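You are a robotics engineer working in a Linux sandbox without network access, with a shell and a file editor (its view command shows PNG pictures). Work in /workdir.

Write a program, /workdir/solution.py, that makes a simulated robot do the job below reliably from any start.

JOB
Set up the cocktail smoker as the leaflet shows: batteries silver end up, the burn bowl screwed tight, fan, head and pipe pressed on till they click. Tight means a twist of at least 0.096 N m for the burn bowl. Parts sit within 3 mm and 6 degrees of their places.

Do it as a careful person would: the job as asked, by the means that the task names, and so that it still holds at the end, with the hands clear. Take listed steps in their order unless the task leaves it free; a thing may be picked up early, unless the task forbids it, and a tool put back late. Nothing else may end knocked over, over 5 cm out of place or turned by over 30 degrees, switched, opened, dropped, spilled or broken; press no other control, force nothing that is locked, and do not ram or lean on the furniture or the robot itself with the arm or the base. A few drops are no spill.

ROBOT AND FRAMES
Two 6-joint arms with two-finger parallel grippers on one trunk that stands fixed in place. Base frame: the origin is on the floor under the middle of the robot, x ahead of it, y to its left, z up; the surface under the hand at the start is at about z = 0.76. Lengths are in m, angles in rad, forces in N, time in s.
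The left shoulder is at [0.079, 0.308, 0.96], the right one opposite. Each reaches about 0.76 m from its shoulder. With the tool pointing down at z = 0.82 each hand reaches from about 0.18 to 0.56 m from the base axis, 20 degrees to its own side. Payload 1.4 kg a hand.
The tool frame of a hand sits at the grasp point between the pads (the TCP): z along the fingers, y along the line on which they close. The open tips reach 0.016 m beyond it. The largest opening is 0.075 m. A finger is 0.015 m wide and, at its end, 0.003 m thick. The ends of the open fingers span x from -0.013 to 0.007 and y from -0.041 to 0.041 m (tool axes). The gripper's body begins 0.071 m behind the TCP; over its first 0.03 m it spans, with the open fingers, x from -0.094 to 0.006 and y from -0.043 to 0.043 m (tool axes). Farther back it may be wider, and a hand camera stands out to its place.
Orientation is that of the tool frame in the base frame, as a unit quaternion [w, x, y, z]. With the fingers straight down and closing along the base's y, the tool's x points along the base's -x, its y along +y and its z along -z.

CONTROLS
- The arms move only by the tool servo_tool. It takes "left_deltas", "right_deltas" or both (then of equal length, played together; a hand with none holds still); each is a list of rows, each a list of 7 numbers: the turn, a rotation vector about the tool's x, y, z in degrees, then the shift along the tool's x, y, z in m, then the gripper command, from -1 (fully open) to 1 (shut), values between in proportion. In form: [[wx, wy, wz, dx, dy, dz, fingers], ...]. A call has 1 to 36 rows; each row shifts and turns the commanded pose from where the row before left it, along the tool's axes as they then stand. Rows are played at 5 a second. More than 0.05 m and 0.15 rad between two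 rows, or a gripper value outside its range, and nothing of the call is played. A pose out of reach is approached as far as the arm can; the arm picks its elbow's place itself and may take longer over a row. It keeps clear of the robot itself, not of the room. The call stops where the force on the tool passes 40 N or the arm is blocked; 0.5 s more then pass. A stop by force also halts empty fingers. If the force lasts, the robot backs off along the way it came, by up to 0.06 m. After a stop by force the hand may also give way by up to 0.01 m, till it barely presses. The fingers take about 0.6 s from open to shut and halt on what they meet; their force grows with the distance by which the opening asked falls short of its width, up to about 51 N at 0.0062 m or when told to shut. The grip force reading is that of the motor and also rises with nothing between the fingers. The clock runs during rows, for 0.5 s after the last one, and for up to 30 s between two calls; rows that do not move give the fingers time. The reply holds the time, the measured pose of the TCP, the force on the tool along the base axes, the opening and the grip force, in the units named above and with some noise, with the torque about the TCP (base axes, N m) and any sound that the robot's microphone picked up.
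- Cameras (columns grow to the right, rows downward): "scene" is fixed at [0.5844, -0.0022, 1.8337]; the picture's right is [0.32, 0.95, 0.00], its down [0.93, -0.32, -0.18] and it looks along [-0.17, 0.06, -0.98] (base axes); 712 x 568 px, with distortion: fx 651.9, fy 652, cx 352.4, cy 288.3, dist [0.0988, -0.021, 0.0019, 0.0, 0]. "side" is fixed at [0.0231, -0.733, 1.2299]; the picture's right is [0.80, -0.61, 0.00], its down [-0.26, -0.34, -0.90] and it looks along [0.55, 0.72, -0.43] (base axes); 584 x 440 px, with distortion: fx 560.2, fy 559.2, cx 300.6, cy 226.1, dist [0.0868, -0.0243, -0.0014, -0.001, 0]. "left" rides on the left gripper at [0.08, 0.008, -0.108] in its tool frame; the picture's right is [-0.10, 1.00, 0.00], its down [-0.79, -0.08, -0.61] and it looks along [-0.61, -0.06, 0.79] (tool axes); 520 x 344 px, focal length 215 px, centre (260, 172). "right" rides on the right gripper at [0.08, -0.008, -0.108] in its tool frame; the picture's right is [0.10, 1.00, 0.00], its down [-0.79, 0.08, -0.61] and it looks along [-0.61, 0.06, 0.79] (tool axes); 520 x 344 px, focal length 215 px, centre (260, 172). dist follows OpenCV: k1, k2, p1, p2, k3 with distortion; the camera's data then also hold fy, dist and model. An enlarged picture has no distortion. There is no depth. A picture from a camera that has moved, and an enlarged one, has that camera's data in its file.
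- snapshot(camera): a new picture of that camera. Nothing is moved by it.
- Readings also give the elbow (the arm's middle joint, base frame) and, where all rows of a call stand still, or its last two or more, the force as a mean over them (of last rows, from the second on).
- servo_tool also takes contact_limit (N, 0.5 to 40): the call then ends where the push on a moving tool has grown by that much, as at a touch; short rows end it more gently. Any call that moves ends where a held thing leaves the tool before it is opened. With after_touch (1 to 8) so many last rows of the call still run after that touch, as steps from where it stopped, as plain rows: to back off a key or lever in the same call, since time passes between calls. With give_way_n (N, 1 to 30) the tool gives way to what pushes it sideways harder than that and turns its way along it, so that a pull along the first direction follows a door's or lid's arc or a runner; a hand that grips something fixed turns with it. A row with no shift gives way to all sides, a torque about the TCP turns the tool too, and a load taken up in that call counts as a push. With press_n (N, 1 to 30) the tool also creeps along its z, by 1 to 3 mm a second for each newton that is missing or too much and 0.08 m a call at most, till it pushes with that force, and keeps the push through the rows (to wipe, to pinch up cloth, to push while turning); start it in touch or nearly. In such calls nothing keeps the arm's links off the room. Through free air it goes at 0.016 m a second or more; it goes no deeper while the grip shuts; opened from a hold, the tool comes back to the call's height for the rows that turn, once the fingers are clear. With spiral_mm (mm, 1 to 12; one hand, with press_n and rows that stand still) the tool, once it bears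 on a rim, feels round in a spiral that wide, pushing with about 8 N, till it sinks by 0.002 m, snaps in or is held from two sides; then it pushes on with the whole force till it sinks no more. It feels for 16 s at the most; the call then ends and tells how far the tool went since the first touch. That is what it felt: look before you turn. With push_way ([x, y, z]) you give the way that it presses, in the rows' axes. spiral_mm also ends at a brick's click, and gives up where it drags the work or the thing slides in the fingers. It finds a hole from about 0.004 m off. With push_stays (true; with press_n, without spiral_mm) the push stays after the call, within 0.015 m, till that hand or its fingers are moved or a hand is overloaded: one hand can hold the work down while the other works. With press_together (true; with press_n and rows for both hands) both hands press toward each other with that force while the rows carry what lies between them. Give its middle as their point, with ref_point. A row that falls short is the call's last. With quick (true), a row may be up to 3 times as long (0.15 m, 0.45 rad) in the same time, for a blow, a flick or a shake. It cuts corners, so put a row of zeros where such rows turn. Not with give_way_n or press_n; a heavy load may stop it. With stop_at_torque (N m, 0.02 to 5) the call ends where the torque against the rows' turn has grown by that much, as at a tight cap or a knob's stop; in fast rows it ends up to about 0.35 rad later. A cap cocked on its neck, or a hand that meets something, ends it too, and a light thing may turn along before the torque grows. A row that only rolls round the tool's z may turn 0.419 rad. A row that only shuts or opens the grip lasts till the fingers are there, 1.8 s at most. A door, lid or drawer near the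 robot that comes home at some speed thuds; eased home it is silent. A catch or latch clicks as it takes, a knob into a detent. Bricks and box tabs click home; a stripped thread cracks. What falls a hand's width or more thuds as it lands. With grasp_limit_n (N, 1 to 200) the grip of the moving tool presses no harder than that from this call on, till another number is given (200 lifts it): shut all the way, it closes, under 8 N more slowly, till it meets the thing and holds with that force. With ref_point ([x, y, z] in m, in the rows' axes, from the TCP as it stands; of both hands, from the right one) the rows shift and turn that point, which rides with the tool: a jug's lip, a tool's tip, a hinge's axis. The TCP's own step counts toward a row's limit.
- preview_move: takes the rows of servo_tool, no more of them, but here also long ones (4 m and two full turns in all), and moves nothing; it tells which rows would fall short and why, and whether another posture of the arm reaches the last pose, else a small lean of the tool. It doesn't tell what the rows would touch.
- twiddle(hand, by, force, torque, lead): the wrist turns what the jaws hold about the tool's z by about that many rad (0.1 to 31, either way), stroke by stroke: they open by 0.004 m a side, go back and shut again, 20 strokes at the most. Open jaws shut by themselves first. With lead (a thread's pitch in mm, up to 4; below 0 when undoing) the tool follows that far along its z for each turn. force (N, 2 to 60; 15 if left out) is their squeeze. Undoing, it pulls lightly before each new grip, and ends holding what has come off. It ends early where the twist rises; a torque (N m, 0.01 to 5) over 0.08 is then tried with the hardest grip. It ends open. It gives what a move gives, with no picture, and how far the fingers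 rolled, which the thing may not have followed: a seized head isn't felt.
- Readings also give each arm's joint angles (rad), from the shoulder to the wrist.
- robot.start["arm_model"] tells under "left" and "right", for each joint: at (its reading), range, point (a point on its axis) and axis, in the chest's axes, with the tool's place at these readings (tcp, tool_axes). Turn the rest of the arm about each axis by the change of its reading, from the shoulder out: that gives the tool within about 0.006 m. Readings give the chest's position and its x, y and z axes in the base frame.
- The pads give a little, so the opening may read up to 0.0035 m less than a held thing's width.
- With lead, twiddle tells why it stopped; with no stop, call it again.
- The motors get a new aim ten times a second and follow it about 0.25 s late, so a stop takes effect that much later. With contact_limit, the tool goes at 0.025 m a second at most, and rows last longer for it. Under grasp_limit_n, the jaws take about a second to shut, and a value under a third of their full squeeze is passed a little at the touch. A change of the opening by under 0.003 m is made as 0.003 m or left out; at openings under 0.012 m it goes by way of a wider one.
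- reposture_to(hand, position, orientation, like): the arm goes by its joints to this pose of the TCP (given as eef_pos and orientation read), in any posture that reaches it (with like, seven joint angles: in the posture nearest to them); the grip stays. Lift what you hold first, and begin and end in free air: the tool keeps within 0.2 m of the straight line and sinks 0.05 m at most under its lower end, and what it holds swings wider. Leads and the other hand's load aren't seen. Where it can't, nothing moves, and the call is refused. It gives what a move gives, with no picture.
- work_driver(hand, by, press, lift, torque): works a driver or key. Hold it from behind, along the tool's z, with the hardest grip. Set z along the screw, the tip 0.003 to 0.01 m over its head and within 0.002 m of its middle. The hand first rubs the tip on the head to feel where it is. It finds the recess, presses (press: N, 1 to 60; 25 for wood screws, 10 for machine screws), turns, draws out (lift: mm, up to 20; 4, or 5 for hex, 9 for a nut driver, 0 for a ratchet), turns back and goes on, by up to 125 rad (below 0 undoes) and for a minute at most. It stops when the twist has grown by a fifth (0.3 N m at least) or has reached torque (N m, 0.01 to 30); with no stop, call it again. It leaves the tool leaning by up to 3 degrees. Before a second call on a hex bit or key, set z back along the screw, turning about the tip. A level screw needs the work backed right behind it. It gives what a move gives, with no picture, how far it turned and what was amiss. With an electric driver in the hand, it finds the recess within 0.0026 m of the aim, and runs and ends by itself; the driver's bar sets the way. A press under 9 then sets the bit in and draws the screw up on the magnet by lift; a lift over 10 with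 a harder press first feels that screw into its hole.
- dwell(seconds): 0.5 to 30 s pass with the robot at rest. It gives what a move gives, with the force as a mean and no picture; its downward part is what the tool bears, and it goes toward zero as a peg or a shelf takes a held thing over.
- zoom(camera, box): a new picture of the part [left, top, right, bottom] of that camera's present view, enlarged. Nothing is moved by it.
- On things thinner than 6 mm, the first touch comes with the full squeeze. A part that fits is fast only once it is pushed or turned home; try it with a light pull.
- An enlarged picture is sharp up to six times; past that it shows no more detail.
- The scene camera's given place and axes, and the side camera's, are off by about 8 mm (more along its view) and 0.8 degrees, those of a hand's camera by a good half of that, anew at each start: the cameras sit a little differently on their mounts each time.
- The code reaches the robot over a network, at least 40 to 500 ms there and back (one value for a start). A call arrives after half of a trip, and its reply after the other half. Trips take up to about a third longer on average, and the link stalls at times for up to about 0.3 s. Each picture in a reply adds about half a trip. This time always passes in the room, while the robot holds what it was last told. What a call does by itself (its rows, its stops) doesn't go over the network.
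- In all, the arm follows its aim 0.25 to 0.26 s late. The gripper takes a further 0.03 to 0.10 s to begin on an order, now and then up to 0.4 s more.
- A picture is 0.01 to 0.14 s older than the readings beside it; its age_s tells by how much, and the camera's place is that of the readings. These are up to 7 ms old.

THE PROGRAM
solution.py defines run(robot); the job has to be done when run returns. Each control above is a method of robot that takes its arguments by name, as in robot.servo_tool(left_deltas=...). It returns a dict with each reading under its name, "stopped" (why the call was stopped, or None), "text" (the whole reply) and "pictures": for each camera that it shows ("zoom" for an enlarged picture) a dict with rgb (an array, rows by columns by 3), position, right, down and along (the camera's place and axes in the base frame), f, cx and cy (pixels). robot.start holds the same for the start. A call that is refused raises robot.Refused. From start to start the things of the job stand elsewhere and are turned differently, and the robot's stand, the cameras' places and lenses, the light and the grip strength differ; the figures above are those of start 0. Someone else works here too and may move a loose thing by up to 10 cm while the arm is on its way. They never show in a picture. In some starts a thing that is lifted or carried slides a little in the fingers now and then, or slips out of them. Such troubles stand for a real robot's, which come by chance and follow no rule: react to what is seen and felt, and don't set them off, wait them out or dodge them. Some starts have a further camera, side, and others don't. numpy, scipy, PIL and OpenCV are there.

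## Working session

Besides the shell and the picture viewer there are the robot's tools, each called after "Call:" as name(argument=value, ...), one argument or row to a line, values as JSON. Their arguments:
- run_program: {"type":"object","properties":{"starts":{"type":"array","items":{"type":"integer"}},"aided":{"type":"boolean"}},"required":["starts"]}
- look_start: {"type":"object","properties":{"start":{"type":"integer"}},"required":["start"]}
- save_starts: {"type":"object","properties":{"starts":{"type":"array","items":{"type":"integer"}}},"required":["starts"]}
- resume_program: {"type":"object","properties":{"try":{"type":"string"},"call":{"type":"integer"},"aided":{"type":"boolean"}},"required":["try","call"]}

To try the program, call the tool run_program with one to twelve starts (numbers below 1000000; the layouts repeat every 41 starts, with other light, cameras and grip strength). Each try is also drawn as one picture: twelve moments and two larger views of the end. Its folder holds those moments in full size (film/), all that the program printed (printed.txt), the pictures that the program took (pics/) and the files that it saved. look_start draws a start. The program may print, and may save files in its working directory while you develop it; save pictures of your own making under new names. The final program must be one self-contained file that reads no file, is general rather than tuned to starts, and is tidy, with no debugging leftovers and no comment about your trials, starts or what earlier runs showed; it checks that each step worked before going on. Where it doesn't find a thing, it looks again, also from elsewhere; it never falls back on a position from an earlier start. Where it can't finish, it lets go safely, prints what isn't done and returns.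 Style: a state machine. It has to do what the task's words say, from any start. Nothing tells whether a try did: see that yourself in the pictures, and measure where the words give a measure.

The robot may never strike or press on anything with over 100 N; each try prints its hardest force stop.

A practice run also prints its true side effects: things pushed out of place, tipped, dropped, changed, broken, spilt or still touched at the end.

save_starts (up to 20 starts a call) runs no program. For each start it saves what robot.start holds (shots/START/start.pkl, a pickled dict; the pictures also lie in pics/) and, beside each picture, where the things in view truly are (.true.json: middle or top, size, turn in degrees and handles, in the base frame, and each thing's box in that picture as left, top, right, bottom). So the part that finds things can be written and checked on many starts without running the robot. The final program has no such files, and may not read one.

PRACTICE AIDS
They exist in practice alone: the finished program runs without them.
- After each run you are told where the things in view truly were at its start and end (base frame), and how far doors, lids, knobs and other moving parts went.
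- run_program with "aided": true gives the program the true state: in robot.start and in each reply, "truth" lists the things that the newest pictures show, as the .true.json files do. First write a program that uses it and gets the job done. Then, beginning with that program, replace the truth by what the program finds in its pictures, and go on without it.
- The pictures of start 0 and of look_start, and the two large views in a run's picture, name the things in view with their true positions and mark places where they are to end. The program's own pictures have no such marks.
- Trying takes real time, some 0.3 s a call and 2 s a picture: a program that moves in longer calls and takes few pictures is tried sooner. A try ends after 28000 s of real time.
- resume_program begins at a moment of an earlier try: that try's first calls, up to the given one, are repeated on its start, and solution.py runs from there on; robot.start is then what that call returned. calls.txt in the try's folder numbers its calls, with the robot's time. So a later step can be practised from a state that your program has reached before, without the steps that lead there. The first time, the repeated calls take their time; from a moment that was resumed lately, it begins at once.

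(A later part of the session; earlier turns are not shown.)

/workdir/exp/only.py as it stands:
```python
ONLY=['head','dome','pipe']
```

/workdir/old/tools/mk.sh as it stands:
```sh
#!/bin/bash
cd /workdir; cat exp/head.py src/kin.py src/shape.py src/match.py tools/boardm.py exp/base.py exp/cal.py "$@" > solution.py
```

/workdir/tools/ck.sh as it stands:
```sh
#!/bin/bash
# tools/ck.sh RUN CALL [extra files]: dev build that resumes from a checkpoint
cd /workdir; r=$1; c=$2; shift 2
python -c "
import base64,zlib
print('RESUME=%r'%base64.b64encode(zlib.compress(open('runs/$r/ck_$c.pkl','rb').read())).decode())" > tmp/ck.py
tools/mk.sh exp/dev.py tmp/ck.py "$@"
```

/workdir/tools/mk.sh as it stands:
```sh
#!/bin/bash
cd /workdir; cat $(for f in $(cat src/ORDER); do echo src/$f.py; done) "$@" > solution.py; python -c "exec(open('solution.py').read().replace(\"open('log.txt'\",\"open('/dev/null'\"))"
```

Call:
resume_program(
  try="045_start63",
  call=452,
)

```text
start 63: the program ran to its end; ended at 1150 s after 140 calls; force stops 0; side effects: none; picture: runs/047_start63/film.png
truly, at the start (base frame, m): battery middle [0.491, -0.296, 0.799], turned -95.0 degrees; battery middle [0.487, -0.348, 0.799], turned -95.0 degrees; oak pellet middle [0.482, -0.4, 0.789], turned -95.0 degrees; rocks glass middle [0.564, 0.197, 0.792], turned -107.0 degrees; ice ball middle [0.561, 0.285, 0.783], turned -112.0 degrees; smoke dome middle [0.705, 0.244, 0.825], turned -59.0 degrees; fan wheel middle [0.422, -0.297, 0.767], turned -92.0 degrees; smoker head middle [0.358, -0.262, 0.782], turned -101.0 degrees; burn bowl middle [0.381, -0.427, 0.773], turned -117.0 degrees; smoke pipe middle [0.601, -0.384, 0.815], turned 76.0 degrees; saucer middle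 [0.135, -0.859, 0.93], turned 173.0 degrees; smoker board middle [0.55, -0.053, 0.806], turned -97.0 degrees; parts holder middle [0.487, -0.348, 0.774], turned -95.0 degrees; top left island unit drawer middle [-0.094, -0.758, 0.783], slid to 0.0 (shut 0.0, open 0.475); hibiscus bottle middle [0.46, -0.775, 0.793], turned -4.0 degrees; ice mould middle [0.561, 0.285, 0.765], turned -112.0 degrees
truly, at the end (base frame, m): battery middle [0.55, -0.116, 0.829], turned -107.0 degrees; battery middle [0.531, -0.113, 0.829], turned -30.0 degrees; oak pellet middle [0.481, -0.4, 0.789], turned -94.0 degrees; rocks glass middle [0.564, 0.197, 0.792], turned -107.0 degrees; ice ball middle [0.561, 0.285, 0.783], turned -112.0 degrees; smoke dome middle [0.705, 0.244, 0.825], turned -59.0 degrees; fan wheel middle [0.536, -0.145, 0.849], turned -109.0 degrees; smoker head middle [0.538, -0.133, 0.857], turned -97.0 degrees; burn bowl middle [0.381, -0.427, 0.773], turned -117.0 degrees; smoke pipe middle [0.601, -0.384, 0.815], turned 76.0 degrees; parts holder middle [0.485, -0.348, 0.774], turned -94.0 degrees; saucer middle [0.135, -0.859, 0.93], turned 173.0 degrees
truly, parts that move: top left island unit drawer slides from 0 (shut) to 475 (open) mm: 0 at the start, 0 to 0 on the way, 0 at the end
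The smoker is set up.
```

```bash
cd /workdir && grep -v "^    " runs/047_start63/log.txt | grep -v spot | cut -c1-150 | head -50; echo "ONLY=['head']" > tmp/only.py && tools/ck.sh 045_start62 593 tmp/only.py
```

```text
== find ['head'] t 819.3 real 1251 call 452
== approach ['head'] t 908.7 real 1474 call 493
  plan ('right', '9.9', '(-137 15)', '(-55 50)') ('relay', array([-30.18,  -4.77,  46.76]), '(-83 44)')
  locate head 0.82 138 moved [1.6 -0.4 -0.3 deg | 0.1 -0.4 2.7 mm] 1
  locate head 0.80 138 moved [2.6 -0.6 -0.1 deg | 0.1 -0.4 2.7 mm] 1
  locate head 0.81 138 moved [2.7 -0.6 -0.2 deg | 0.1 1.5 0.1 mm] 1
== grasp ['head'] t 951.3 real 1532 call 498
  settle True [-0.03  0.41  0.52]
  grip (0, 60) 53.7 54.4
== hand_over ['head'] t 963.3 real 1551 call 503
  locate head 0.77 144 moved [2.7 -0.6 0.2 deg | 3.7 12.6 -6.0 mm] 1
  locate head 0.71 143 moved [-0.2 0.1 -0.1 deg | -1.1 -1.3 1.1 mm] 1
  settle True [0.84 0.48 0.58]
  settle True [1.03 0.57 1.65]
== hand_over ['head'] t 1002.4 real 1672 call 517
  locate head 0.77 144 moved [-0.3 -0.1 -0.1 deg | 1.6 1.0 -0.8 mm] 1
  locate head 0.72 138 moved [0.2 0.0 0.1 deg | -1.0 -1.0 0.6 mm] 1
  settle True [-0.59 -0.81  1.83]
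  settle True [-0.7  -0.06  1.6 ]
== hand_over ['head'] t 1036.9 real 1767 call 531
  locate head 0.77 143 moved [0.1 0.1 0.1 deg | 0.5 0.7 -0.8 mm] 1
  locate head 0.71 140 moved [-0.1 -0.0 -0.2 deg | -0.7 -1.0 0.7 mm] 1
  settle False [-3.37  0.67  1.02]
  grip (0, 60) 16.8 54.7
  grip (68.69999999999999,) 68.7 0.1
== carry ['head'] t 1076.0 real 1846 call 547
== align ['head'] t 1089.9 real 1876 call 549
  set board [548.18 -45.38 764.88] -96.3
  locate head 0.62 270 moved [0.7 -1.2 3.0 deg | -4.0 3.9 -3.5 mm] goal [-1.7 -0.7 3.7 deg | -6.8 -0.9 18.2 mm] 2
  settle True [-0.36 -0.44 -0.74]
  board left 0.11 0.48 170 [-5.2 -9.2 -4.2 deg | 8.9 9.3 16.7 mm] sd [0.44 0.82 0.83]
  locate head 0.74 128 moved [0.2 0.3 1.1 deg | -0.9 0.9 -0.7 mm] goal [0.1 -0.1 0.8 deg | -0.5 0.6 11.5 mm] 1
== insert ['head'] t 1108.7 real 1935 call 569
== press ['head'] t 1115.1 real 1943 call 570
   !! left None ['heard: snap']
== release ['head'] t 1129.2 real 1986 call 577
  grip (26, 200) 26.4 0.2
== check ['head'] t 1132.6 real 1991 call 579
  grip (75.0,) 75.0 0.1
  board left 0.11 0.49 245 [-2.9 1.4 2.7 deg | 4.5 3.4 29.7 mm] sd [0.44 0.9  0.56]
  locate head 0.83 124 moved [-0.2 -1.0 0.7 deg | -1.3 1.6 -1.2 mm] goal [-0.2 -1.0 0.7 deg | -1.3 1.6 -1.2 mm] 1
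== finish [] t 1134.3 real 2001 call 590
end
  first battery[0.0 0.0 0.0 deg | 62.6 10.2 43.7 mm]
  second battery[0.0 0.0 0.0 deg | 62.6 -10.2 43.7 mm]
  fan[0.0 0.0 0.0 deg | 94.0 0.0 82.0 mm]
  head[0.0 0.0 0.0 deg | 82.0 0.0 73.7 mm]
  board
  [548.18 -45.38 760.  ]
```

Call:
resume_program(
  try="045_start62",
  call=593,
)

```text
start 62: the program ran to its end; ended at 1540 s after 124 calls; force stops 0; side effects: none; picture: runs/048_start62/film.png
truly, at the start (base frame, m): battery middle [0.52, -0.195, 0.799], turned -74.0 degrees; battery middle [0.534, -0.245, 0.799], turned -74.0 degrees; oak pellet middle [0.548, -0.295, 0.789], turned -74.0 degrees; rocks glass middle [0.388, 0.165, 0.792], turned -119.0 degrees; ice ball middle [0.411, 0.332, 0.783], turned -55.0 degrees; smoke dome middle [0.639, 0.389, 0.825], turned -93.0 degrees; fan wheel middle [0.369, -0.131, 0.767], turned -84.0 degrees; smoker head middle [0.435, -0.226, 0.782], turned -68.0 degrees; burn bowl middle [0.452, -0.332, 0.773], turned -92.0 degrees; smoke pipe middle [0.636, -0.249, 0.815], turned 84.0 degrees; parts holder middle [0.534, -0.245, 0.774], turned -74.0 degrees; smoker board middle [0.53, 0.079, 0.806], turned -86.0 degrees; ice mould middle [0.411, 0.332, 0.765], turned -55.0 degrees; parts holder middle [0.636, -0.25, 0.791], turned -96.0 degrees
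truly, at the end (base frame, m): battery middle [0.616, 0.019, 0.767], turned 3.0 degrees; battery middle [0.545, 0.017, 0.829], turned 32.0 degrees; oak pellet middle [0.547, -0.295, 0.789], turned -74.0 degrees; rocks glass middle [0.388, 0.165, 0.792], turned -119.0 degrees; ice ball middle [0.411, 0.332, 0.783], turned -55.0 degrees; smoke dome middle [0.639, 0.389, 0.825], turned -93.0 degrees; fan wheel middle [0.537, -0.015, 0.849], turned 19.0 degrees; smoker head middle [0.536, -0.002, 0.858], turned -85.0 degrees; burn bowl middle [0.452, -0.332, 0.773], turned -92.0 degrees; smoke pipe middle [0.636, -0.249, 0.815], turned 84.0 degrees; saucer middle [0.274, -0.79, 0.93], turned -176.0 degrees; ice mould middle [0.411, 0.332, 0.765], turned -55.0 degrees; shot glass middle [0.09, -0.813, 0.95], turned -176.0 degrees
truly, parts that move: top left island unit drawer slides from 0 (shut) to 475 (open) mm: 0 at the start, 0 to 0 on the way, 0 at the end
The smoker is set up.
```

```bash
cd /workdir && awk '$1>=508 && $1<=547' runs/047_start63/trace.txt | cut -c1-30,30-250 | sed 's/part \[[^]]*\]//' | cut -c1-190; grep -v "^    " runs/048_start62/log.txt | grep -v spot | cut -c1-150 | head -32
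```

```text
508 hand_over left 5 part  lag [  2. -54.  74. -86.  -8.  27.] way [ 1 -1  1 -1  1  1] sag [-2. -7. -2.  3. -2. -1.] F [1.7, 1.2, 1.0] M [-0.01, 0.01, -0.05] w 32.4
510 hand_over left 7 part  lag [  7. -27.  56. -78.  -6.  30.] way [ 1  1  1 -1  1  1] sag [-2. -7. -2.  3. -2. -1.] F [-0.7, 1.3, -0.3] M [-0.01, 0.0, 0.01] w 32.4
511 hand_over left 11 part  lag [  4. -33.  63. -82.  -1.  31.] way [ 1  1  1 -1  1  1] sag [-2. -7. -2.  3. -2. -1.] F [0.4, 1.1, -0.3] M [0.02, -0.01, -0.02] w 32.4
512 hand_over left 8 part  lag [  1. -51.  71. -92. -16.  31.] way [ 1 -1  1 -1 -1  1] sag [ -2. -11.   1.  -0.  -4.   2.] F [2.5, -0.3, 0.3] M [0.0, 0.01, -0.01] w 32.4
513 hand_over left 5 part  lag [ -4. -45.  64. -84. -13.  24.] way [-1 -1  1 -1 -1  1] sag [ -2. -11.   1.  -0.  -4.   2.] F [0.9, -0.9, 1.2] M [0.0, -0.01, -0.02] w 32.4
514 hand_over left 11 part  lag [ -4. -31.  57. -78. -17.  18.] way [-1  1  1 -1 -1  1] sag [ -2. -11.   1.  -0.  -4.   2.] F [-1.2, -0.6, 0.4] M [0.03, 0.0, 0.04] w 32.4
515 hand_over left 11 part  lag [ -5. -32.  65. -83. -18.  23.] way [-1  1  1 -1 -1  1] sag [ -1. -16.   6.  -5.  -7.   7.] F [-1.0, -1.4, 0.9] M [0.03, 0.03, 0.0] w 32.4
516 hand_over left 8 part  lag [ -2. -43.  68. -96. -15.  24.] way [-1 -1  1 -1 -1  1] sag [ -1. -20.  11. -10.  -9.  11.] F [2.3, 0.3, 0.4] M [0.02, 0.03, -0.03] w 32.4
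517 hand_over left 8 part  lag [ -8. -64.  65. -74. -21.  20.] way [-1 -1 -1  1 -1 -1] sag [ -1. -20.  11. -10.  -9.  11.] F [-0.5, -1.4, -2.4] M [0.04, -0.05, 0.03] w 32.4
518 hand_over left 16 part  lag [-127.  -65.   92.  -46. -101.  -71.] way [-1 -1 -1  1  1 -1] sag [ -1. -20.  11. -10.  -9.  11.] F [-0.2, -0.9, -1.6] M [0.03, -0.03, 0.02] w 32.4
519 hand_over right 4  lag [ -7. -11. -12.   0. -10.  -5.] way [-1 -1 -1  1 -1 -1] sag [ 0. -2. -5.  2.  0. -1.] F [-0.4, -0.2, -2.2] M [0.05, 0.0, -0.03] w 53.7
520 hand_over left 16 part  lag [ -6. -39.  75. -75. -29.  15.] way [ 1  1  1 -1 -1  1] sag [ -1. -20.  11. -10.  -9.  11.] F [1.1, 1.0, 0.8] M [-0.01, 0.02, -0.03] w 32.4
522 hand_over left 4 part  lag [ -5. -53.  76. -80. -22.  18.] way [ 1 -1  1 -1 -1  1] sag [ -1. -20.  11. -10.  -9.  11.] F [0.8, 0.9, 0.8] M [0.06, 0.03, -0.04] w 32.4
524 hand_over left 7 part  lag [ -1. -36.  73. -92.  -7.  26.] way [ 1  1  1 -1  1  1] sag [ -1. -20.  11. -10.  -9.  11.] F [-0.3, 1.2, 1.1] M [0.04, 0.01, 0.0] w 32.4
525 hand_over left 11 part  lag [ -2. -32.  64. -79.  -5.  15.] way [ 1  1  1 -1  1  1] sag [ -1. -20.  11. -10.  -9.  11.] F [1.4, 0.7, 1.2] M [-0.05, 0.03, 0.0] w 32.4
526 hand_over left 11 part  lag [ -3. -34.  63. -78.  -7.  21.] way [ 1  1  1 -1  1  1] sag [ -4. -26.  17. -16. -10.  11.] F [-0.5, 0.3, -0.4] M [0.0, -0.01, 0.02] w 32.4
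527 hand_over left 7 part  lag [ -6. -45.  63. -80. -17.  17.] way [-1 -1  1 -1 -1  1] sag [ -5. -30.  21. -19. -11.  13.] F [0.5, -0.9, -0.3] M [0.02, 0.02, 0.04] w 32.4
528 hand_over left 4 part  lag [ -2. -49.  71. -92. -19.  19.] way [ 1 -1  1 -1 -1  1] sag [ -5. -30.  21. -19. -11.  13.] F [1.9, 0.3, 0.1] M [0.02, 0.01, 0.02] w 32.4
529 hand_over left 11 part  lag [ -2. -34.  60. -77. -18.  18.] way [ 1  1  1 -1 -1  1] sag [ -5. -30.  21. -19. -11.  13.] F [-0.4, -0.1, 1.0] M [0.02, 0.0, 0.0] w 32.4
530 hand_over left 7 part  lag [ -8. -47.  68. -86. -16.  20.] way [-1 -1  1 -1 -1  1] sag [ -6. -33.  24. -23. -11.  13.] F [1.8, -0.1, 0.6] M [0.04, 0.07, -0.02] w 32.4
531 hand_over left 8 part  lag [-17. -55.  58. -56. -24.  -2.] way [-1 -1 -1  1 -1 -1] sag [ -6. -33.  24. -23. -11.  13.] F [-0.9, -0.3, -1.4] M [0.03, -0.01, 0.02] w 32.4
532 hand_over left 16 part  lag [-108.  -70.   95.  -45.  -90.  -55.] way [-1 -1 -1  1  1 -1] sag [ -6. -33.  24. -23. -11.  13.] F [1.1, -0.6, -0.5] M [0.02, -0.05, 0.02] w 32.4
533 hand_over right 4  lag [ -3.   7.  -8. -14.  -5.   4.] way [-1  1 -1 -1 -1  1] sag [ 0. -2. -5.  2.  0. -1.] F [-1.6, -1.6, -0.1] M [-0.04, -0.07, -0.03] w 53.7
534 hand_over left 16 part  lag [ -4. -47.  83. -83. -31.  23.] way [ 1  1  1 -1 -1  1] sag [ -6. -33.  24. -23. -11.  13.] F [0.1, 0.8, 0.7] M [0.04, 0.01, 0.0] w 32.4
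536 hand_over left 4 part  lag [ -5. -53.  75. -76. -16.  19.] way [ 1 -1  1 -1  1  1] sag [ -6. -33.  24. -23. -11.  13.] F [1.5, 0.2, 0.8] M [0.0, -0.01, -0.01] w 32.4
538 hand_over left 7 part  lag [  1. -26.  65. -88. -10.  21.] way [ 1  1  1 -1  1  1] sag [ -6. -33.  24. -23. -11.  13.] F [0.7, 0.0, 0.8] M [-0.01, 0.03, -0.06] w 32.4
539 hand_over left 11 part  lag [  0. -32.  69. -85.  -5.  25.] way [ 1  1  1 -1  1  1] sag [ -6. -33.  24. -23. -11.  13.] F [0.0, -0.6, 1.0] M [-0.01, 0.01, -0.02] w 32.4
540 hand_over left 11 part  lag [  3. -37.  72. -86.  -4.  28.] way [ 1  1  1 -1  1  1] sag [ -5. -39.  30. -29. -11.  17.] F [-0.3, 0.6, 0.4] M [-0.04, -0.02, 0.0] w 32.4
541 hand_over left 11 part  lag [  4. -33.  70. -88.  -3.  29.] way [ 1  1  1 -1  1  1] sag [ -3. -45.  36. -35. -10.  20.] F [0.8, 0.7, -0.1] M [-0.03, 0.05, -0.03] w 32.4
542 hand_over left 11 part  lag [  3. -33.  68. -83. -10.  26.] way [ 1  1  1 -1  1  1] sag [ -2. -46.  43. -42.  -9.  23.] F [-0.5, -0.4, -0.2] M [-0.01, 0.01, 0.0] w 32.4
543 hand_over left 11 part  lag [  3. -34.  66. -87.  -4.  28.] way [ 1  1  1 -1  1  1] sag [ -2. -46.  48. -47. -12.  22.] F [-0.1, 1.2, -0.3] M [0.02, -0.03, -0.02] w 32.4
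544 hand_over left 6 part  lag [  0. -34.  65. -98. -10.  23.] way [ 1  1  1 -1  1  1] sag [ -6. -33.  24. -23. -11.  13.] F [-1.8, 0.1, 0.3] M [-0.01, 0.02, 0.0] w 32.4
545 hand_over left 3 part  lag [ -0. -35.  65. -88.  -9.  23.] way [ 1  1  1 -1  1  1] sag [ -6. -33.  24. -23. -11.  13.] F [0.1, 0.6, 0.6] M [-0.04, 0.0, 0.07] w 16.8
546 hand_over right 3 part  lag [ 0.  0. -4. -3.  2.  1.] way [0 0 0 0 0 0] sag [ 0. -2. -5.  2.  0. -1.] F [-0.7, -0.3, -0.1] M [0.03, 0.0, 0.0] w 68.7
547 hand_over right 9 part  lag [-0.  2. 13. -5. -1. -1.] way [ 0 -1  1  1  0  0] sag [ 0. -2. -5.  2.  0. -1.] F [0.9, 2.3, -0.6] M [0.02, 0.03, 0.01] w 68.7
== find ['head'] t 1241.7 real 1550 call 593
== approach ['head'] t 1373.8 real 1859 call 644
  plan ('right', '5.0', '(-16 0)', '(-46 35)') ('relay', array([-29.27,  -4.  ,  48.33]), '(-45 41)')
  locate head 0.74 132 moved [-0.5 -0.3 2.4 deg | -4.8 7.1 -3.4 mm] 1
  locate head 0.73 132 moved [-0.4 -0.3 2.3 deg | -4.9 7.0 -3.4 mm] 1
  locate head 0.72 131 moved [-0.3 -0.3 2.1 deg | -2.3 -0.8 1.5 mm] 1
== grasp ['head'] t 1418.9 real 1915 call 649
  settle True [0.71 0.55 0.4 ]
  grip (0, 60) 28.1 50.1
== hand_over ['head'] t 1431.1 real 1930 call 654
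  locate head 0.77 151 moved [0.0 -0.8 1.8 deg | 0.9 -2.5 -3.3 mm] 1
  locate head 0.84 138 moved [-0.1 -0.1 -0.1 deg | 0.2 0.1 0.4 mm] 1
  settle True [ 0.35 -0.24  0.56]
  grip (0, 60) 16.6 49.6
  grip (43.099999999999994,) 43.2 0.1
== carry ['head'] t 1461.1 real 2003 call 666
== align ['head'] t 1473.0 real 2037 call 668
  set board [550.38  80.56 763.14] -85.2
  locate head 0.65 253 moved [-0.4 0.1 0.3 deg | -1.4 0.4 -1.6 mm] goal [-0.5 0.2 -0.3 deg | -1.2 -3.6 28.2 mm] 2
  settle True [0.36 0.14 0.76]
  locate head 0.61 247 moved [0.2 -0.0 0.0 deg | 0.2 0.0 0.4 mm] goal [0.2 0.0 0.3 deg | 0.1 0.4 14.2 mm] 2
== insert ['head'] t 1495.7 real 2123 call 687
  locate head 0.58 245 moved [-0.2 0.1 0.7 deg | 0.3 -0.4 0.1 mm] goal [-0.0 0.0 0.9 deg | 0.1 -0.0 4.3 mm] 2
== press ['head'] t 1501.6 real 2152 call 696
   !! left None ['heard: snap']
== release ['head'] t 1518.6 real 2196 call 702
  grip (26, 200) 26.5 0.0
== check ['head'] t 1522.3 real 2202 call 704
  grip (75.0,) 75.0 0.0
  board left 0.11 0.91 178 [0.2 0.0 -0.1 deg | 0.7 -0.2 3.3 mm] sd [0.47 0.66 1.04]
  locate head 0.76 126 moved [-0.5 -1.1 0.8 deg | -2.0 1.6 -1.0 mm] goal [-0.5 -1.1 0.8 deg | -2.0 1.6 -1.0 mm] 1
== finish [] t 1524.0 real 2216 call 715
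```

```bash
cd /workdir && awk '$1<=508' runs/047_start63/trace.txt | sed 's/part \[[^]]*\]//' | cut -c1-190; echo; grep left runs/045_start63/trace.txt | awk '$1>380 && $1<560' | sed 's/part \[[^]]*\]//' | cut -c1-190; grep '!!' runs/047_start63/log.txt
```

```text
453 find right 15 part  lag [-6.  2. -5.  7. -5. -6.] way [-1 -1  1  1 -1 -1] sag [ 1. -2. -5.  3.  1.  0.] F [1.5, 0.9, -0.4] M [-0.04, -0.01, -0.02] w 0.0
454 find left 20 part  lag [-119.  -64.   95.  -34.  -93.  -56.] way [-1 -1  1  1  1  1] sag [-2. -7. -2.  3. -2. -1.] F [1.5, 0.8, 2.7] M [0.02, -0.07, -0.03] w 75.0
464 find right 10 part  lag [  7.  12. -20.   2.   6.   6.] way [ 1  1 -1 -1  1 -1] sag [ 1. -2. -5.  3.  1.  0.] F [-2.3, 0.0, -1.3] M [-0.04, 0.01, 0.04] w 75.0
474 find left 10 part  lag [-26. -69.  89. -66. -34. -11.] way [ 1  1 -1 -1 -1 -1] sag [-2. -7. -2.  3. -2. -1.] F [-1.5, 0.3, -1.6] M [0.0, 0.03, 0.02] w 75.0
484 find right 8 part  lag [ 6.  2. -3.  4.  2.  4.] way [ 1  1 -1  1  1  1] sag [ 1. -2. -5.  3.  1.  0.] F [-0.8, -1.2, -1.1] M [0.04, 0.02, 0.02] w 75.0
494 approach right 9 part  lag [-6. 13. 10. -7.  5. -6.] way [-1  1  1 -1  1 -1] sag [ 1. -2. -5.  3.  1.  0.] F [0.0, 1.0, 1.1] M [0.0, 0.05, -0.03] w 72.0
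497 approach right 5 part  lag [ 1.  7.  5. -2. -1.  4.] way [-1  1  1 -1 -1 -1] sag [ 1. -2. -5.  3.  1.  0.] F [0.0, 0.1, 0.6] M [0.0, -0.02, -0.03] w 72.0
499 grasp right 7 part  lag [ 5. 14.  6. -6.  4.  4.] way [ 1  1  1 -1  1  1] sag [ 1. -2. -5.  3.  1.  0.] F [0.5, 0.5, 0.7] M [0.02, 0.01, 0.01] w 72.0
500 grasp right 11 part  lag [ 4. 13.  2. -3.  4.  1.] way [ 1  1  1 -1  1  1] sag [ 1. -2. -5.  3.  1.  0.] F [1.3, 0.1, 0.7] M [0.01, 0.01, -0.01] w 72.0
501 grasp right 6 part  lag [-4. 16. -2. -2. -4. -4.] way [-1  1  1 -1 -1 -1] sag [ 0. -2. -5.  2.  0. -1.] F [0.3, -0.5, 0.9] M [-0.01, 0.0, -0.01] w 72.0
502 grasp right 3 part  lag [-4.  7.  2. -7. -3. -2.] way [-1  1  1 -1 -1 -1] sag [ 0. -2. -5.  2.  0. -1.] F [-0.6, 0.8, 1.3] M [0.02, 0.0, 0.04] w 53.7
503 grasp right 8  lag [ -4. -18.  -8.   7.  -2.  -2.] way [-1 -1 -1  1 -1 -1] sag [ 0. -2. -5.  2.  0. -1.] F [-0.1, -0.3, -2.4] M [0.0, -0.06, -0.05] w 53.7
504 hand_over left 10 part  lag [-114.  -62.  101.  -48.  -92.  -51.] way [-1 -1  1  1 -1 -1] sag [-2. -7. -2.  3. -2. -1.] F [1.2, 0.1, 0.9] M [-0.01, -0.02, -0.02] w 75.0
505 hand_over right 29  lag [ -2.   5. -18. -12.  -2.  -5.] way [-1  1 -1  1 -1 -1] sag [ 0. -2. -5.  2.  0. -1.] F [-2.4, -0.5, -0.9] M [-0.01, 0.01, -0.03] w 53.7
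506 hand_over left 16 part  lag [-10. -33.  73. -75. -34.  12.] way [ 1  1  1 -1 -1  1] sag [-2. -7. -2.  3. -2. -1.] F [0.4, 1.1, 0.6] M [0.03, -0.01, -0.02] w 32.4
508 hand_over left 5 part  lag [  2. -54.  74. -86.  -8.  27.] way [ 1 -1  1 -1  1  1] sag [-2. -7. -2.  3. -2. -1.] F [1.7, 1.2, 1.0] M [-0.01, 0.01, -0.05] w 32.4

381 hand_over left 3 part  lag [  1.   7. -14.   8.   1.   2.] way [ 1  1 -1 -1  1  1] sag [-2. -7. -2.  3. -2. -1.] F [-2.8, 1.1, 0.0] M [-0.01, -0.08, -0.04] w 30.0
385 carry left 30  lag [-4.  8. -5. 11. -3. -5.] way [-1  1 -1  1 -1 -1] sag [-2. -7. -2.  3. -2. -1.] F [-3.5, 2.6, -0.4] M [-0.05, -0.02, 0.06] w 30.0
394 align left 5  lag [ 4.  7. 11. -6.  3.  0.] way [ 1  1  1 -1  1  1] sag [-2. -7. -2.  3. -2. -1.] F [-1.9, 2.9, 0.3] M [0.0, -0.03, -0.07] w 30.0
395 align left 11  lag [  5.   6.   6. -14.   4.   7.] way [ 1  1  1 -1  1  1] sag [-2. -7. -2.  3. -2. -1.] F [-3.2, 2.2, -0.2] M [-0.02, 0.03, 0.03] w 30.0
396 align left 11  lag [ 6.  7. -7.  5.  5.  2.] way [ 1  1  1 -1  1  1] sag [-0. -8. -1. -5. -2.  2.] F [-1.0, 1.2, 0.4] M [-0.01, -0.02, -0.01] w 30.0
397 align left 11  lag [ 4. 11.  4. -3.  1.  6.] way [ 1  1  1 -1  1  1] sag [-0. -7. -4. -2. -1.  1.] F [0.2, 0.9, 0.1] M [0.03, 0.02, 0.0] w 30.0
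398 align left 11  lag [ 4. 14.  1. -0.  7.  4.] way [ 1  1  1 -1  1  1] sag [-1. -5. -3. -0. -3.  1.] F [0.2, 0.2, 0.5] M [0.03, 0.01, -0.06] w 30.0
399 align left 11  lag [ 4. 14. -7.  5.  4.  3.] way [ 1  1  1 -1  1  1] sag [-1. -3. -4.  1. -1.  0.] F [-2.7, 2.3, 0.8] M [-0.03, -0.08, -0.04] w 30.0
405 align left 11  lag [ 6. 13. -3.  3.  4.  4.] way [ 1  1  1 -1  1  1] sag [-1. -2. -7.  4. -1. -0.] F [0.6, -0.6, 0.9] M [0.05, 0.01, 0.0] w 30.0
406 align left 11  lag [ 5. 13.  8. -3.  3.  4.] way [ 1  1  1 -1  1  1] sag [-0. -2. -8.  5. -1. -0.] F [0.0, 0.9, 0.3] M [0.01, 0.0, -0.02] w 30.0
407 align left 11  lag [ 6. 13. -4.  0.  8.  4.] way [ 1  1  1 -1  1  1] sag [-0. -1. -2.  3. -2. -0.] F [1.0, 0.0, 0.5] M [0.0, 0.01, 0.0] w 30.0
408 align left 11  lag [ 5. 14. -2. -6.  3.  4.] way [ 1  1  1 -1  1  1] sag [ 0. -1. -6.  3.  0. -0.] F [-0.5, -0.1, -0.2] M [0.03, 0.0, 0.0] w 30.0
409 align left 11  lag [ 5. 12.  1. -4.  6.  7.] way [ 1  1  1 -1  1  1] sag [ 0. -0. -7.  1. -1. -0.] F [0.8, 0.2, 0.8] M [0.0, -0.01, -0.01] w 30.0
415 insert left 10  lag [ 3. 31. 16. 18. -4.  4.] way [ 1  1  1 -1  1  1] sag [ 0. -1. -7.  1. -1.  1.] F [-1.8, 1.9, 6.2] M [0.06, 0.04, -0.01] w 30.0
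416 insert left 5  lag [-2. 22. -4. -6. -8. -2.] way [-1  1 -1  1 -1 -1] sag [ 0. -1. -7.  1. -1.  1.] F [-3.0, 3.3, 2.4] M [0.06, 0.06, -0.02] w 30.0
417 press left 6  lag [ -3.  50.  18.  41. -11.   1.] way [-1  1 -1  1 -1 -1] sag [ 0. -1. -7.  1. -1.  1.] F [-4.2, 3.4, 7.3] M [0.09, 0.03, 0.02] w 30.0
418 press left 6  lag [ -3.  79.  40.  87. -13.   1.] way [-1  1 -1  1 -1 -1] sag [ 0. -1. -7.  1. -1.  1.] F [-3.6, 4.0, 9.5] M [-0.02, 0.0, 0.0] w 30.0
419 press left 6  lag [ -3. 105.  68. 128. -13.   1.] way [-1  1 -1  1 -1 -1] sag [ 0. -1. -7.  1. -1.  1.] F [-5.7, 5.5, 14.3] M [0.06, 0.05, 0.02] w 30.0
420 press left 6  lag [ -6. 142.  67. 197. -20.   1.] way [-1  1 -1  1 -1 -1] sag [ 0. -1. -7.  1. -1.  1.] F [-3.9, 3.4, 19.5] M [0.08, 0.04, 0.02] w 30.0
421 press left 6  lag [ -7. 172.  81. 248. -23.   1.] way [-1  1 -1  1 -1 -1] sag [ 0. -1. -7.  1. -1.  1.] F [-5.4, 3.6, 22.1] M [0.1, 0.06, 0.06] w 30.0
422 press left 6  lag [ -8. 184. 120. 275. -24.   0.] way [-1  1 -1  1 -1 -1] sag [ 0. -1. -7.  1. -1.  1.] F [-6.7, 4.6, 24.0] M [0.07, -0.04, 0.05] w 30.0
423 press left 6  lag [ -7. 243. 102. 388. -39.   2.] way [0 0 0 0 0 0] sag [ 0. -1. -7.  1. -1.  1.] F [-6.9, 7.7, 3.6] M [-0.47, -0.12, -0.05] w 30.0
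424 press left 8  lag [  1.   2.  21. -45.   7.  -4.] way [0 0 0 0 0 0] sag [ 0. -1. -7.  1. -1.  1.] F [-7.3, 7.4, 1.6] M [-0.32, -0.27, 0.0] w 30.0
425 press left 4  lag [ -0. -29.  28. -47.   6.   0.] way [ 0 -1 -1  1  0  0] sag [ 0. -1. -7.  1. -1.  1.] F [-2.1, 3.6, -0.3] M [-0.14, -0.27, 0.0] w 30.0
426 release left 3 part  lag [ -1. -17.  27. -42.  10.   2.] way [0 0 0 0 0 0] sag [-2. -7. -2.  3. -2. -1.] F [-2.8, 1.9, -0.1] M [0.0, -0.03, 0.0] w 39.9
427 release left 6 part  lag [ -0. -40.  38. -47.   6.  -2.] way [ 0 -1 -1  1  0  0] sag [-2. -7. -2.  3. -2. -1.] F [-2.2, 1.4, -0.6] M [-0.02, -0.01, -0.01] w 39.9
428 check left 3 part  lag [ -0. -41.  51. -60.  10.   0.] way [ 0 -1 -1  1  0  0] sag [-2. -7. -2.  3. -2. -1.] F [-2.3, 2.8, 0.0] M [-0.02, -0.04, 0.0] w 75.0
437 approach left 27 part  lag [-106.  -60.   95.  -35.  -90.  -48.] way [-1 -1  1  1 -1 -1] sag [-2. -7. -2.  3. -2. -1.] F [0.2, 0.4, 1.0] M [-0.04, -0.02, 0.0] w 75.0
448 carry left 20 part  lag [  7. -43.  68. -76.   7.   8.] way [ 1  1 -1 -1 -1 -1] sag [-2. -7. -2.  3. -2. -1.] F [-0.9, 1.3, 0.1] M [0.0, 0.04, 0.06] w 75.0
454 find left 20 part  lag [-120.  -68.   98.  -36.  -94.  -54.] way [-1 -1  1  1  1  1] sag [-2. -7. -2.  3. -2. -1.] F [0.5, 0.2, 0.7] M [0.0, -0.02, -0.02] w 75.0
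474 find left 10 part  lag [-25. -62.  84. -65. -35.  -8.] way [ 1  1 -1 -1 -1 -1] sag [-2. -7. -2.  3. -2. -1.] F [-0.9, 0.2, 0.2] M [-0.06, 0.03, 0.02] w 75.0
494 find left 8 part  lag [ 10. -58.  86. -68.  -3.  14.] way [ 1  1 -1  1 -1 -1] sag [-2. -7. -2.  3. -2. -1.] F [-0.3, 0.7, -0.9] M [0.04, -0.01, 0.0] w 75.0
514 find left 10 part  lag [-29. -64.  98. -78. -33.  12.] way [-1 -1  1 -1  1  1] sag [-2. -7. -2.  3. -2. -1.] F [1.4, 0.3, 0.9] M [0.01, 0.01, -0.02] w 75.0
534 find left 8 part  lag [-21. -66.  95. -57. -36.  -5.] way [ 1 -1  1  1 -1  1] sag [-2. -7. -2.  3. -2. -1.] F [2.3, 0.4, 0.5] M [0.0, -0.03, 0.01] w 75.0
544 approach left 13 part  lag [  3. -16.  35. -66.  -7.  24.] way [ 1  1 -1 -1  1  1] sag [-2. -7. -2.  3. -2. -1.] F [-2.0, 0.9, -0.4] M [0.05, -0.02, 0.01] w 75.0
546 approach left 5 part  lag [ -8. -13.  47. -64. -16.  23.] way [-1  1  1 -1 -1  1] sag [-2. -7. -2.  3. -2. -1.] F [0.0, -1.0, 0.3] M [0.05, 0.05, -0.01] w 75.0
548 grasp left 7 part  lag [ -6. -16.  53. -68. -11.  23.] way [-1  1  1 -1 -1  1] sag [-2. -7. -2.  3. -2. -1.] F [1.6, 0.1, 1.1] M [0.01, 0.03, 0.05] w 75.0
549 grasp left 11 part  lag [ -7. -16.  39. -59. -17.  21.] way [-1  1  1 -1 -1  1] sag [-2. -7. -2.  3. -2. -1.] F [-1.8, 0.4, -0.2] M [0.02, 0.04, 0.0] w 75.0
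550 grasp left 11 part  lag [ -8. -18.  39. -55. -12.  20.] way [-1  1  1 -1 -1  1] sag [ -2. -18.   8.  -7. -10.  10.] F [-0.8, -0.4, 0.1] M [0.03, -0.03, -0.03] w 75.0
551 grasp left 11 part  lag [ -7. -12.  35. -56. -14.  23.] way [-1  1  1 -1 -1  1] sag [ -3. -29.  19. -18.  -7.  15.] F [0.2, 0.1, 1.1] M [0.04, 0.02, 0.0] w 75.0
552 grasp left 6 part  lag [  2. -10.  34. -63.  -6.  19.] way [ 1  1  1 -1 -1  1] sag [-2. -7. -2.  3. -2. -1.] F [-1.4, 0.3, 0.3] M [0.02, 0.0, -0.02] w 75.0
553 grasp left 5 part  lag [ -0. -44.  44. -65.  -9.  19.] way [ 1 -1  1 -1  1  1] sag [-2. -7. -2.  3. -2. -1.] F [0.1, -0.4, -0.6] M [0.01, 0.0, -0.02] w 75.0
554 grasp left 11 part  lag [ -0. -15.  40. -55.  -7.  23.] way [ 1  1  1 -1  1  1] sag [-2. -7. -2.  3. -2. -1.] F [0.3, -0.5, 0.4] M [0.02, 0.05, -0.02] w 75.0
555 grasp left 11 part  lag [ -0. -24.  38. -55.  -9.  22.] way [ 1  1  1 -1  1  1] sag [ -5. -18.   8.  -7. -12.  10.] F [0.1, 0.5, 0.1] M [-0.03, -0.05, -0.04] w 75.0
556 grasp left 11 part  lag [ -0. -14.  35. -52.  -6.  20.] way [ 1  1  1 -1  1  1] sag [ -5. -29.  19. -18. -14.  16.] F [-1.5, 0.5, 1.1] M [-0.02, -0.01, -0.03] w 75.0
557 grasp left 11 part  lag [ -0. -16.  41. -54. -10.  22.] way [ 1  1  1 -1  1  1] sag [ -5. -28.  27. -28. -12.  16.] F [-0.4, -0.1, 0.9] M [0.0, -0.02, -0.02] w 75.0
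558 grasp left 11 part  lag [  0. -15.  38. -54.  -5.  21.] way [ 1  1  1 -1  1  1] sag [ -5. -29.  32. -36. -14.  17.] F [1.3, 0.1, 1.7] M [0.0, 0.04, -0.03] w 75.0
559 grasp left 5 part  lag [  2. -11.  35. -64.  -4.  13.] way [ 1  1  1 -1  1  1] sag [-2. -7. -2.  3. -2. -1.] F [-2.4, 0.8, -0.3] M [-0.06, 0.01, 0.02] w 75.0
   !! left None ['heard: snap']
```

```bash
cd /workdir && ls && cat src/ORDER && wc -l src/*.py && cat tools/mk.sh && cat src/arm.py
```

```text
exp
old
pics
runs
shots
solution.py
src
start0
tmp
tools
head geom kin shape things match arm room sight plan job
   201 src/arm.py
   101 src/geom.py
    25 src/head.py
   647 src/job.py
    65 src/kin.py
   188 src/match.py
   200 src/plan.py
   121 src/room.py
   215 src/shape.py
   279 src/sight.py
   252 src/things.py
  2294 total
#!/bin/bash
cd /workdir; cat $(for f in $(cat src/ORDER); do echo src/$f.py; done) "$@" > solution.py; python -c "exec(open('solution.py').read().replace(\"open('log.txt'\",\"open('/dev/null'\"))"


# ---------------------------------------------------------------- one arm

STIFFNESS = np.array([80.0, 80.0, 80.0, 14.0, 10.0, 10.0])
FRICTION = np.array([5.0, 14.0, 6.5, 4.0, 5.5, 4.5]) * 1e-3
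OPEN = 75.0
PAD, TIP = np.array([[-2, 0, 8], [5.5, 0, 16]]) * MM
EASING = (1, 1, 0.6, 0.4, 0.28, 0.18, 0.11, 0.06, 0.03, 0, 0)


class Slipped(Exception):
    """A held part has left the fingers."""


class Blocked(Exception):
    """An arm has met something on its way."""


class Link:
    """The robot, its latest readings, what it has heard, and its arms."""

    def __init__(self, robot):
        self.robot, self.readings, self.heard = robot, robot.start, ""
        self.arms = {hand: Arm(self, hand) for hand in SIDE}


class Eye:
    """One of the robot's cameras."""

    def __init__(self, link, name):
        self.link, self.name = link, name
        picture = link.robot.start["pictures"][name]
        self.mount, self.frame = camera_pose(picture), np.array(picture["rgb"].shape[1::-1])
        self.f, self.centre = picture["f"], np.array([picture["cx"], picture["cy"]])

    @property
    def camera(self):
        return self.mount

    def picture(self, box=None):
        if box is None:
            return self.link.robot.snapshot(camera=self.name)["pictures"][self.name]
        return self.link.robot.zoom(camera=self.name, box=[float(v) for v in box])["pictures"]["zoom"]


class Arm(Eye):
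    """One arm. Joint angles and poses are the true ones: the readings corrected by the calibration.

    A joint comes to rest short of its aim by its friction, and off it by its sag; aims allow for both.
    """

    def __init__(self, link, hand):
        super().__init__(link, hand)
        self.hand = hand
        self.command, self.aimed, self.opening = self.read_pose(), ik(hand, self.read_pose()), OPEN
        self.offsets, self.sag, self.bare, self.way = np.zeros((4, 6))
        self.mount = self.given_mount = inv(self.read_pose()) @ self.mount
        self.load, self.hold, self.adrift = None, np.eye(4), False

    def read(self, name):
        return self.link.readings[f"{self.hand}_{name}"]

    def read_pose(self):
        w, x, y, z = self.read("orientation")
        return pose(Rotation.from_quat([x, y, z, w]).as_matrix(), self.read("eef_pos"))

    @property
    def joints(self):
        return ik(self.hand, self.read_pose()) + self.offsets

    @property
    def tool(self):
        return fk(self.hand, self.joints)

    @property
    def camera(self):
        return self.tool @ self.mount

    @property
    def width(self):
        return self.read("grip_width") / MM

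    def slack(self, q):
        """How far the joints are from their nearest limit, in rad; a third of one before the mast, or 0.08 m of reach, is one."""
        read = q - self.offsets
        spare = (UPPER + FORE) * (1 - np.cos(np.maximum(np.minimum(q, read)[..., 2] - FORE_BEND, 0) / 2))
        return np.minimum(np.minimum(read - Q_MIN, (Q_MAX - read) * [3, 1, 1, 1, 1, 1]).min(-1), spare / 0.08)

    def aim(self, q):
        """The aim at which the joints rest at q."""
        return q - self.offsets + self.sag + self.way * FRICTION

    def give(self, q, push, point=PAD):
        """How far the aim has to lie beyond the joints q for a point of the tool to exert the force push."""
        lever = fk(self.hand, q)[:3, :3] @ point
        return jacobian(self.hand, q).T @ np.r_[push, np.cross(lever, push)] / STIFFNESS

    def play(self, aims, **options):
        """Sends joint aims as rows, rounded as the robot takes them. Tells whether all of them were played."""
        commands, rows = [self.command], []
        for aim in aims:
            start, end = commands[-1], fk(self.hand, np.clip(aim, Q_MIN + 0.02, Q_MAX - 0.01))
            far, turn = gap(start, end)
            count = int(max(far / 0.045, turn / 0.14)) + 1
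            for k in range(count):
                step = untwist(inv(commands[-1]) @ between(start, end, (k + 1) / count))
                turn, slide = np.round(np.degrees(step[:3]), 2), np.round(step[3:], 4)
                rows.append([*turn.tolist(), *slide.tolist(), float(1 - 2 * self.opening / OPEN)])
                commands.append(commands[-1] @ pose(rot(np.radians(turn)), slide))
        for first in range(0, len(rows), 36):
            reply = self.link.robot.servo_tool(**{self.hand + "_deltas": rows[first:first + 36]}, **options)
            self.link.readings = reply
            self.link.heard += " ".join(line for line in reply["text"].splitlines() if line.startswith("heard"))
            short = re.search(r"out of reach.*?row (\d+)", reply["text"])
            if reply["stopped"]:
                for arm in self.link.arms.values():
                    arm.halt(arm.read_pose(), False)
                if self.load and "left the tool" in reply["stopped"]:
                    raise Slipped
                return False
            if short:
                last, missed = commands[first + int(short[1]) - 1:][:2]
                self.halt(last if gap(last, missed)[0] < 0.008 else self.read_pose(), True)
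                return False
        self.command, self.aimed = commands[-1], aims[-1]
        return True

    def halt(self, command, adrift):
        """Takes note of the pose that is commanded after a call has ended early; a stop holds both arms where they are."""
        self.command, self.aimed, self.way, self.adrift = command, ik(self.hand, command), np.zeros(6), adrift

    def anchor(self):
        """If the commanded pose has become unsure, it follows from the readings after a free move."""
        if self.adrift:
            self.aimed, self.adrift = self.aim(self.joints), False
            self.command = fk(self.hand, self.aimed)

    def follow(self, path, pace=1.0, force=0.0, **options):
        """Goes through the joint angles in path, easing in and out; pace 1 is 0.15 m or 0.5 rad a second."""
        path = np.array(path)
        tools = [fk(self.hand, q) for q in path]
        steps = [max(gap(a, b)[0] / 0.03, gap(a, b)[1] / 0.1, 1e-6) / pace for a, b in zip(tools, tools[1:])]
        length = np.r_[0, np.cumsum(steps)]
        count = int(length[-1]) + 3
        done = np.cumsum(np.minimum(np.minimum(np.arange(count) + 1, count - np.arange(count)), 2.5))
        points = np.array([np.interp(np.r_[0, done] / done[-1] * length[-1], length, joint) for joint in path.T]).T
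        aims, turning = [], points[0].copy()
        for q in points[1:]:
            goes = np.abs(q - turning) > 0.001
            self.way = np.where(goes, np.sign(q - turning), self.way)
            turning = np.where(goes, q, turning)
            aims.append(self.aim(q) + self.give(q, -force * UP))
        return self.play(aims + aims[-1:], **options)

    def line(self, start, end):
        far, turn = gap(start, end)
        return [ik(self.hand, between(start, end, part)) for part in np.linspace(0, 1, int(max(far / 0.01, turn / 0.05)) + 2)]

    def glide(self, T, pace=1.0, **options):
        """Takes the tool to T in a straight line."""
        return self.follow(self.line(self.tool, T), pace, **options)

    def settle(self, T, point, within):
        """Brings a point of the tool to where T puts it, with every joint's friction taken up for going on down."""
        goal, sag = ik(self.hand, T), self.sag
        trend = ik(self.hand, moved(T, -0.01 * UP)) - goal
        self.way = np.where(np.abs(trend) > 0.002, np.sign(trend), np.where(self.way == 0, 1, self.way))
        back, miss = self.way * (2 * FRICTION + 0.006), np.inf
        for turn in range(5):
            self.play([self.aim(goal) - back * part for part in EASING])
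            last, miss = miss, np.linalg.norm((apply(T, point) - apply(self.tool, point)) * [1, 1, 0.4])
            self.sag = self.sag + np.clip(goal - self.joints, -0.012, 0.012) * np.clip(miss / 0.004, 0.3, 0.9)
            if miss < within or turn > 1 and miss > max(0.003, 0.8 * last):
                break
        if miss > 0.003:
            self.sag = sag
        return miss <= 0.003

    def lower(self, by, speed, force=0.0):
        """Goes straight down from where it is, at speed in m a second, and ends bearing down with force."""
        start, aim = self.tool, self.aimed - self.aim(self.joints)
        depths = np.linspace(0, by, int(by / speed / 0.2) + 2)[1:]
        steps = [(ik(self.hand, moved(start, -depth * UP)), 0.0) for depth in depths]
        steps += [(steps[-1][0], force * part) for part in (0.5, 1, 1, 1)]
        return self.play([aim + self.aim(q) + self.give(q, -load * UP) for q, load in steps])

    def weigh(self, T):
        """Allows for the weight of a load that has just been lifted to T."""
        if T[2, 3] - self.tool[2, 3] > 0.003:
            self.sag = self.sag + 0.8 * np.clip(ik(self.hand, T) - self.joints, -0.04, 0.04) * [0, 1, 1, 1, 1, 0]

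    def unload(self):
        """Takes the load to be borne elsewhere, and aims at where the arm is, so that it won't spring when it lets go."""
        self.load, self.sag, self.way = None, self.bare, np.zeros(6)
        self.aimed = self.aim(self.joints)

    def grip(self, opening, force=200.0):
        """Sets the fingers' opening in millimetres, with no more squeeze than force."""
        self.opening = float(np.clip(opening, 0, OPEN))
        return self.play([self.aimed] * 3, grasp_limit_n=float(force))
```

```bash
cd /workdir && grep -n "press \['fan'\]" runs/045_start63/log.txt; grep -n '!!' runs/045_start63/log.txt | head -30
```

```text
193:== press ['fan'] t 746.7 real 1313 call 416
38:   !! right None ['heard: thud']
152:   !! right None ['heard: thud']
200:   !! left stopped in row 6 (left hand): the arm was blocked; the commanded pose is now the measured one ['heard: snap', 'stopped in row 6 (left hand): the arm was blocked; the commanded pose is now the measured one']
```

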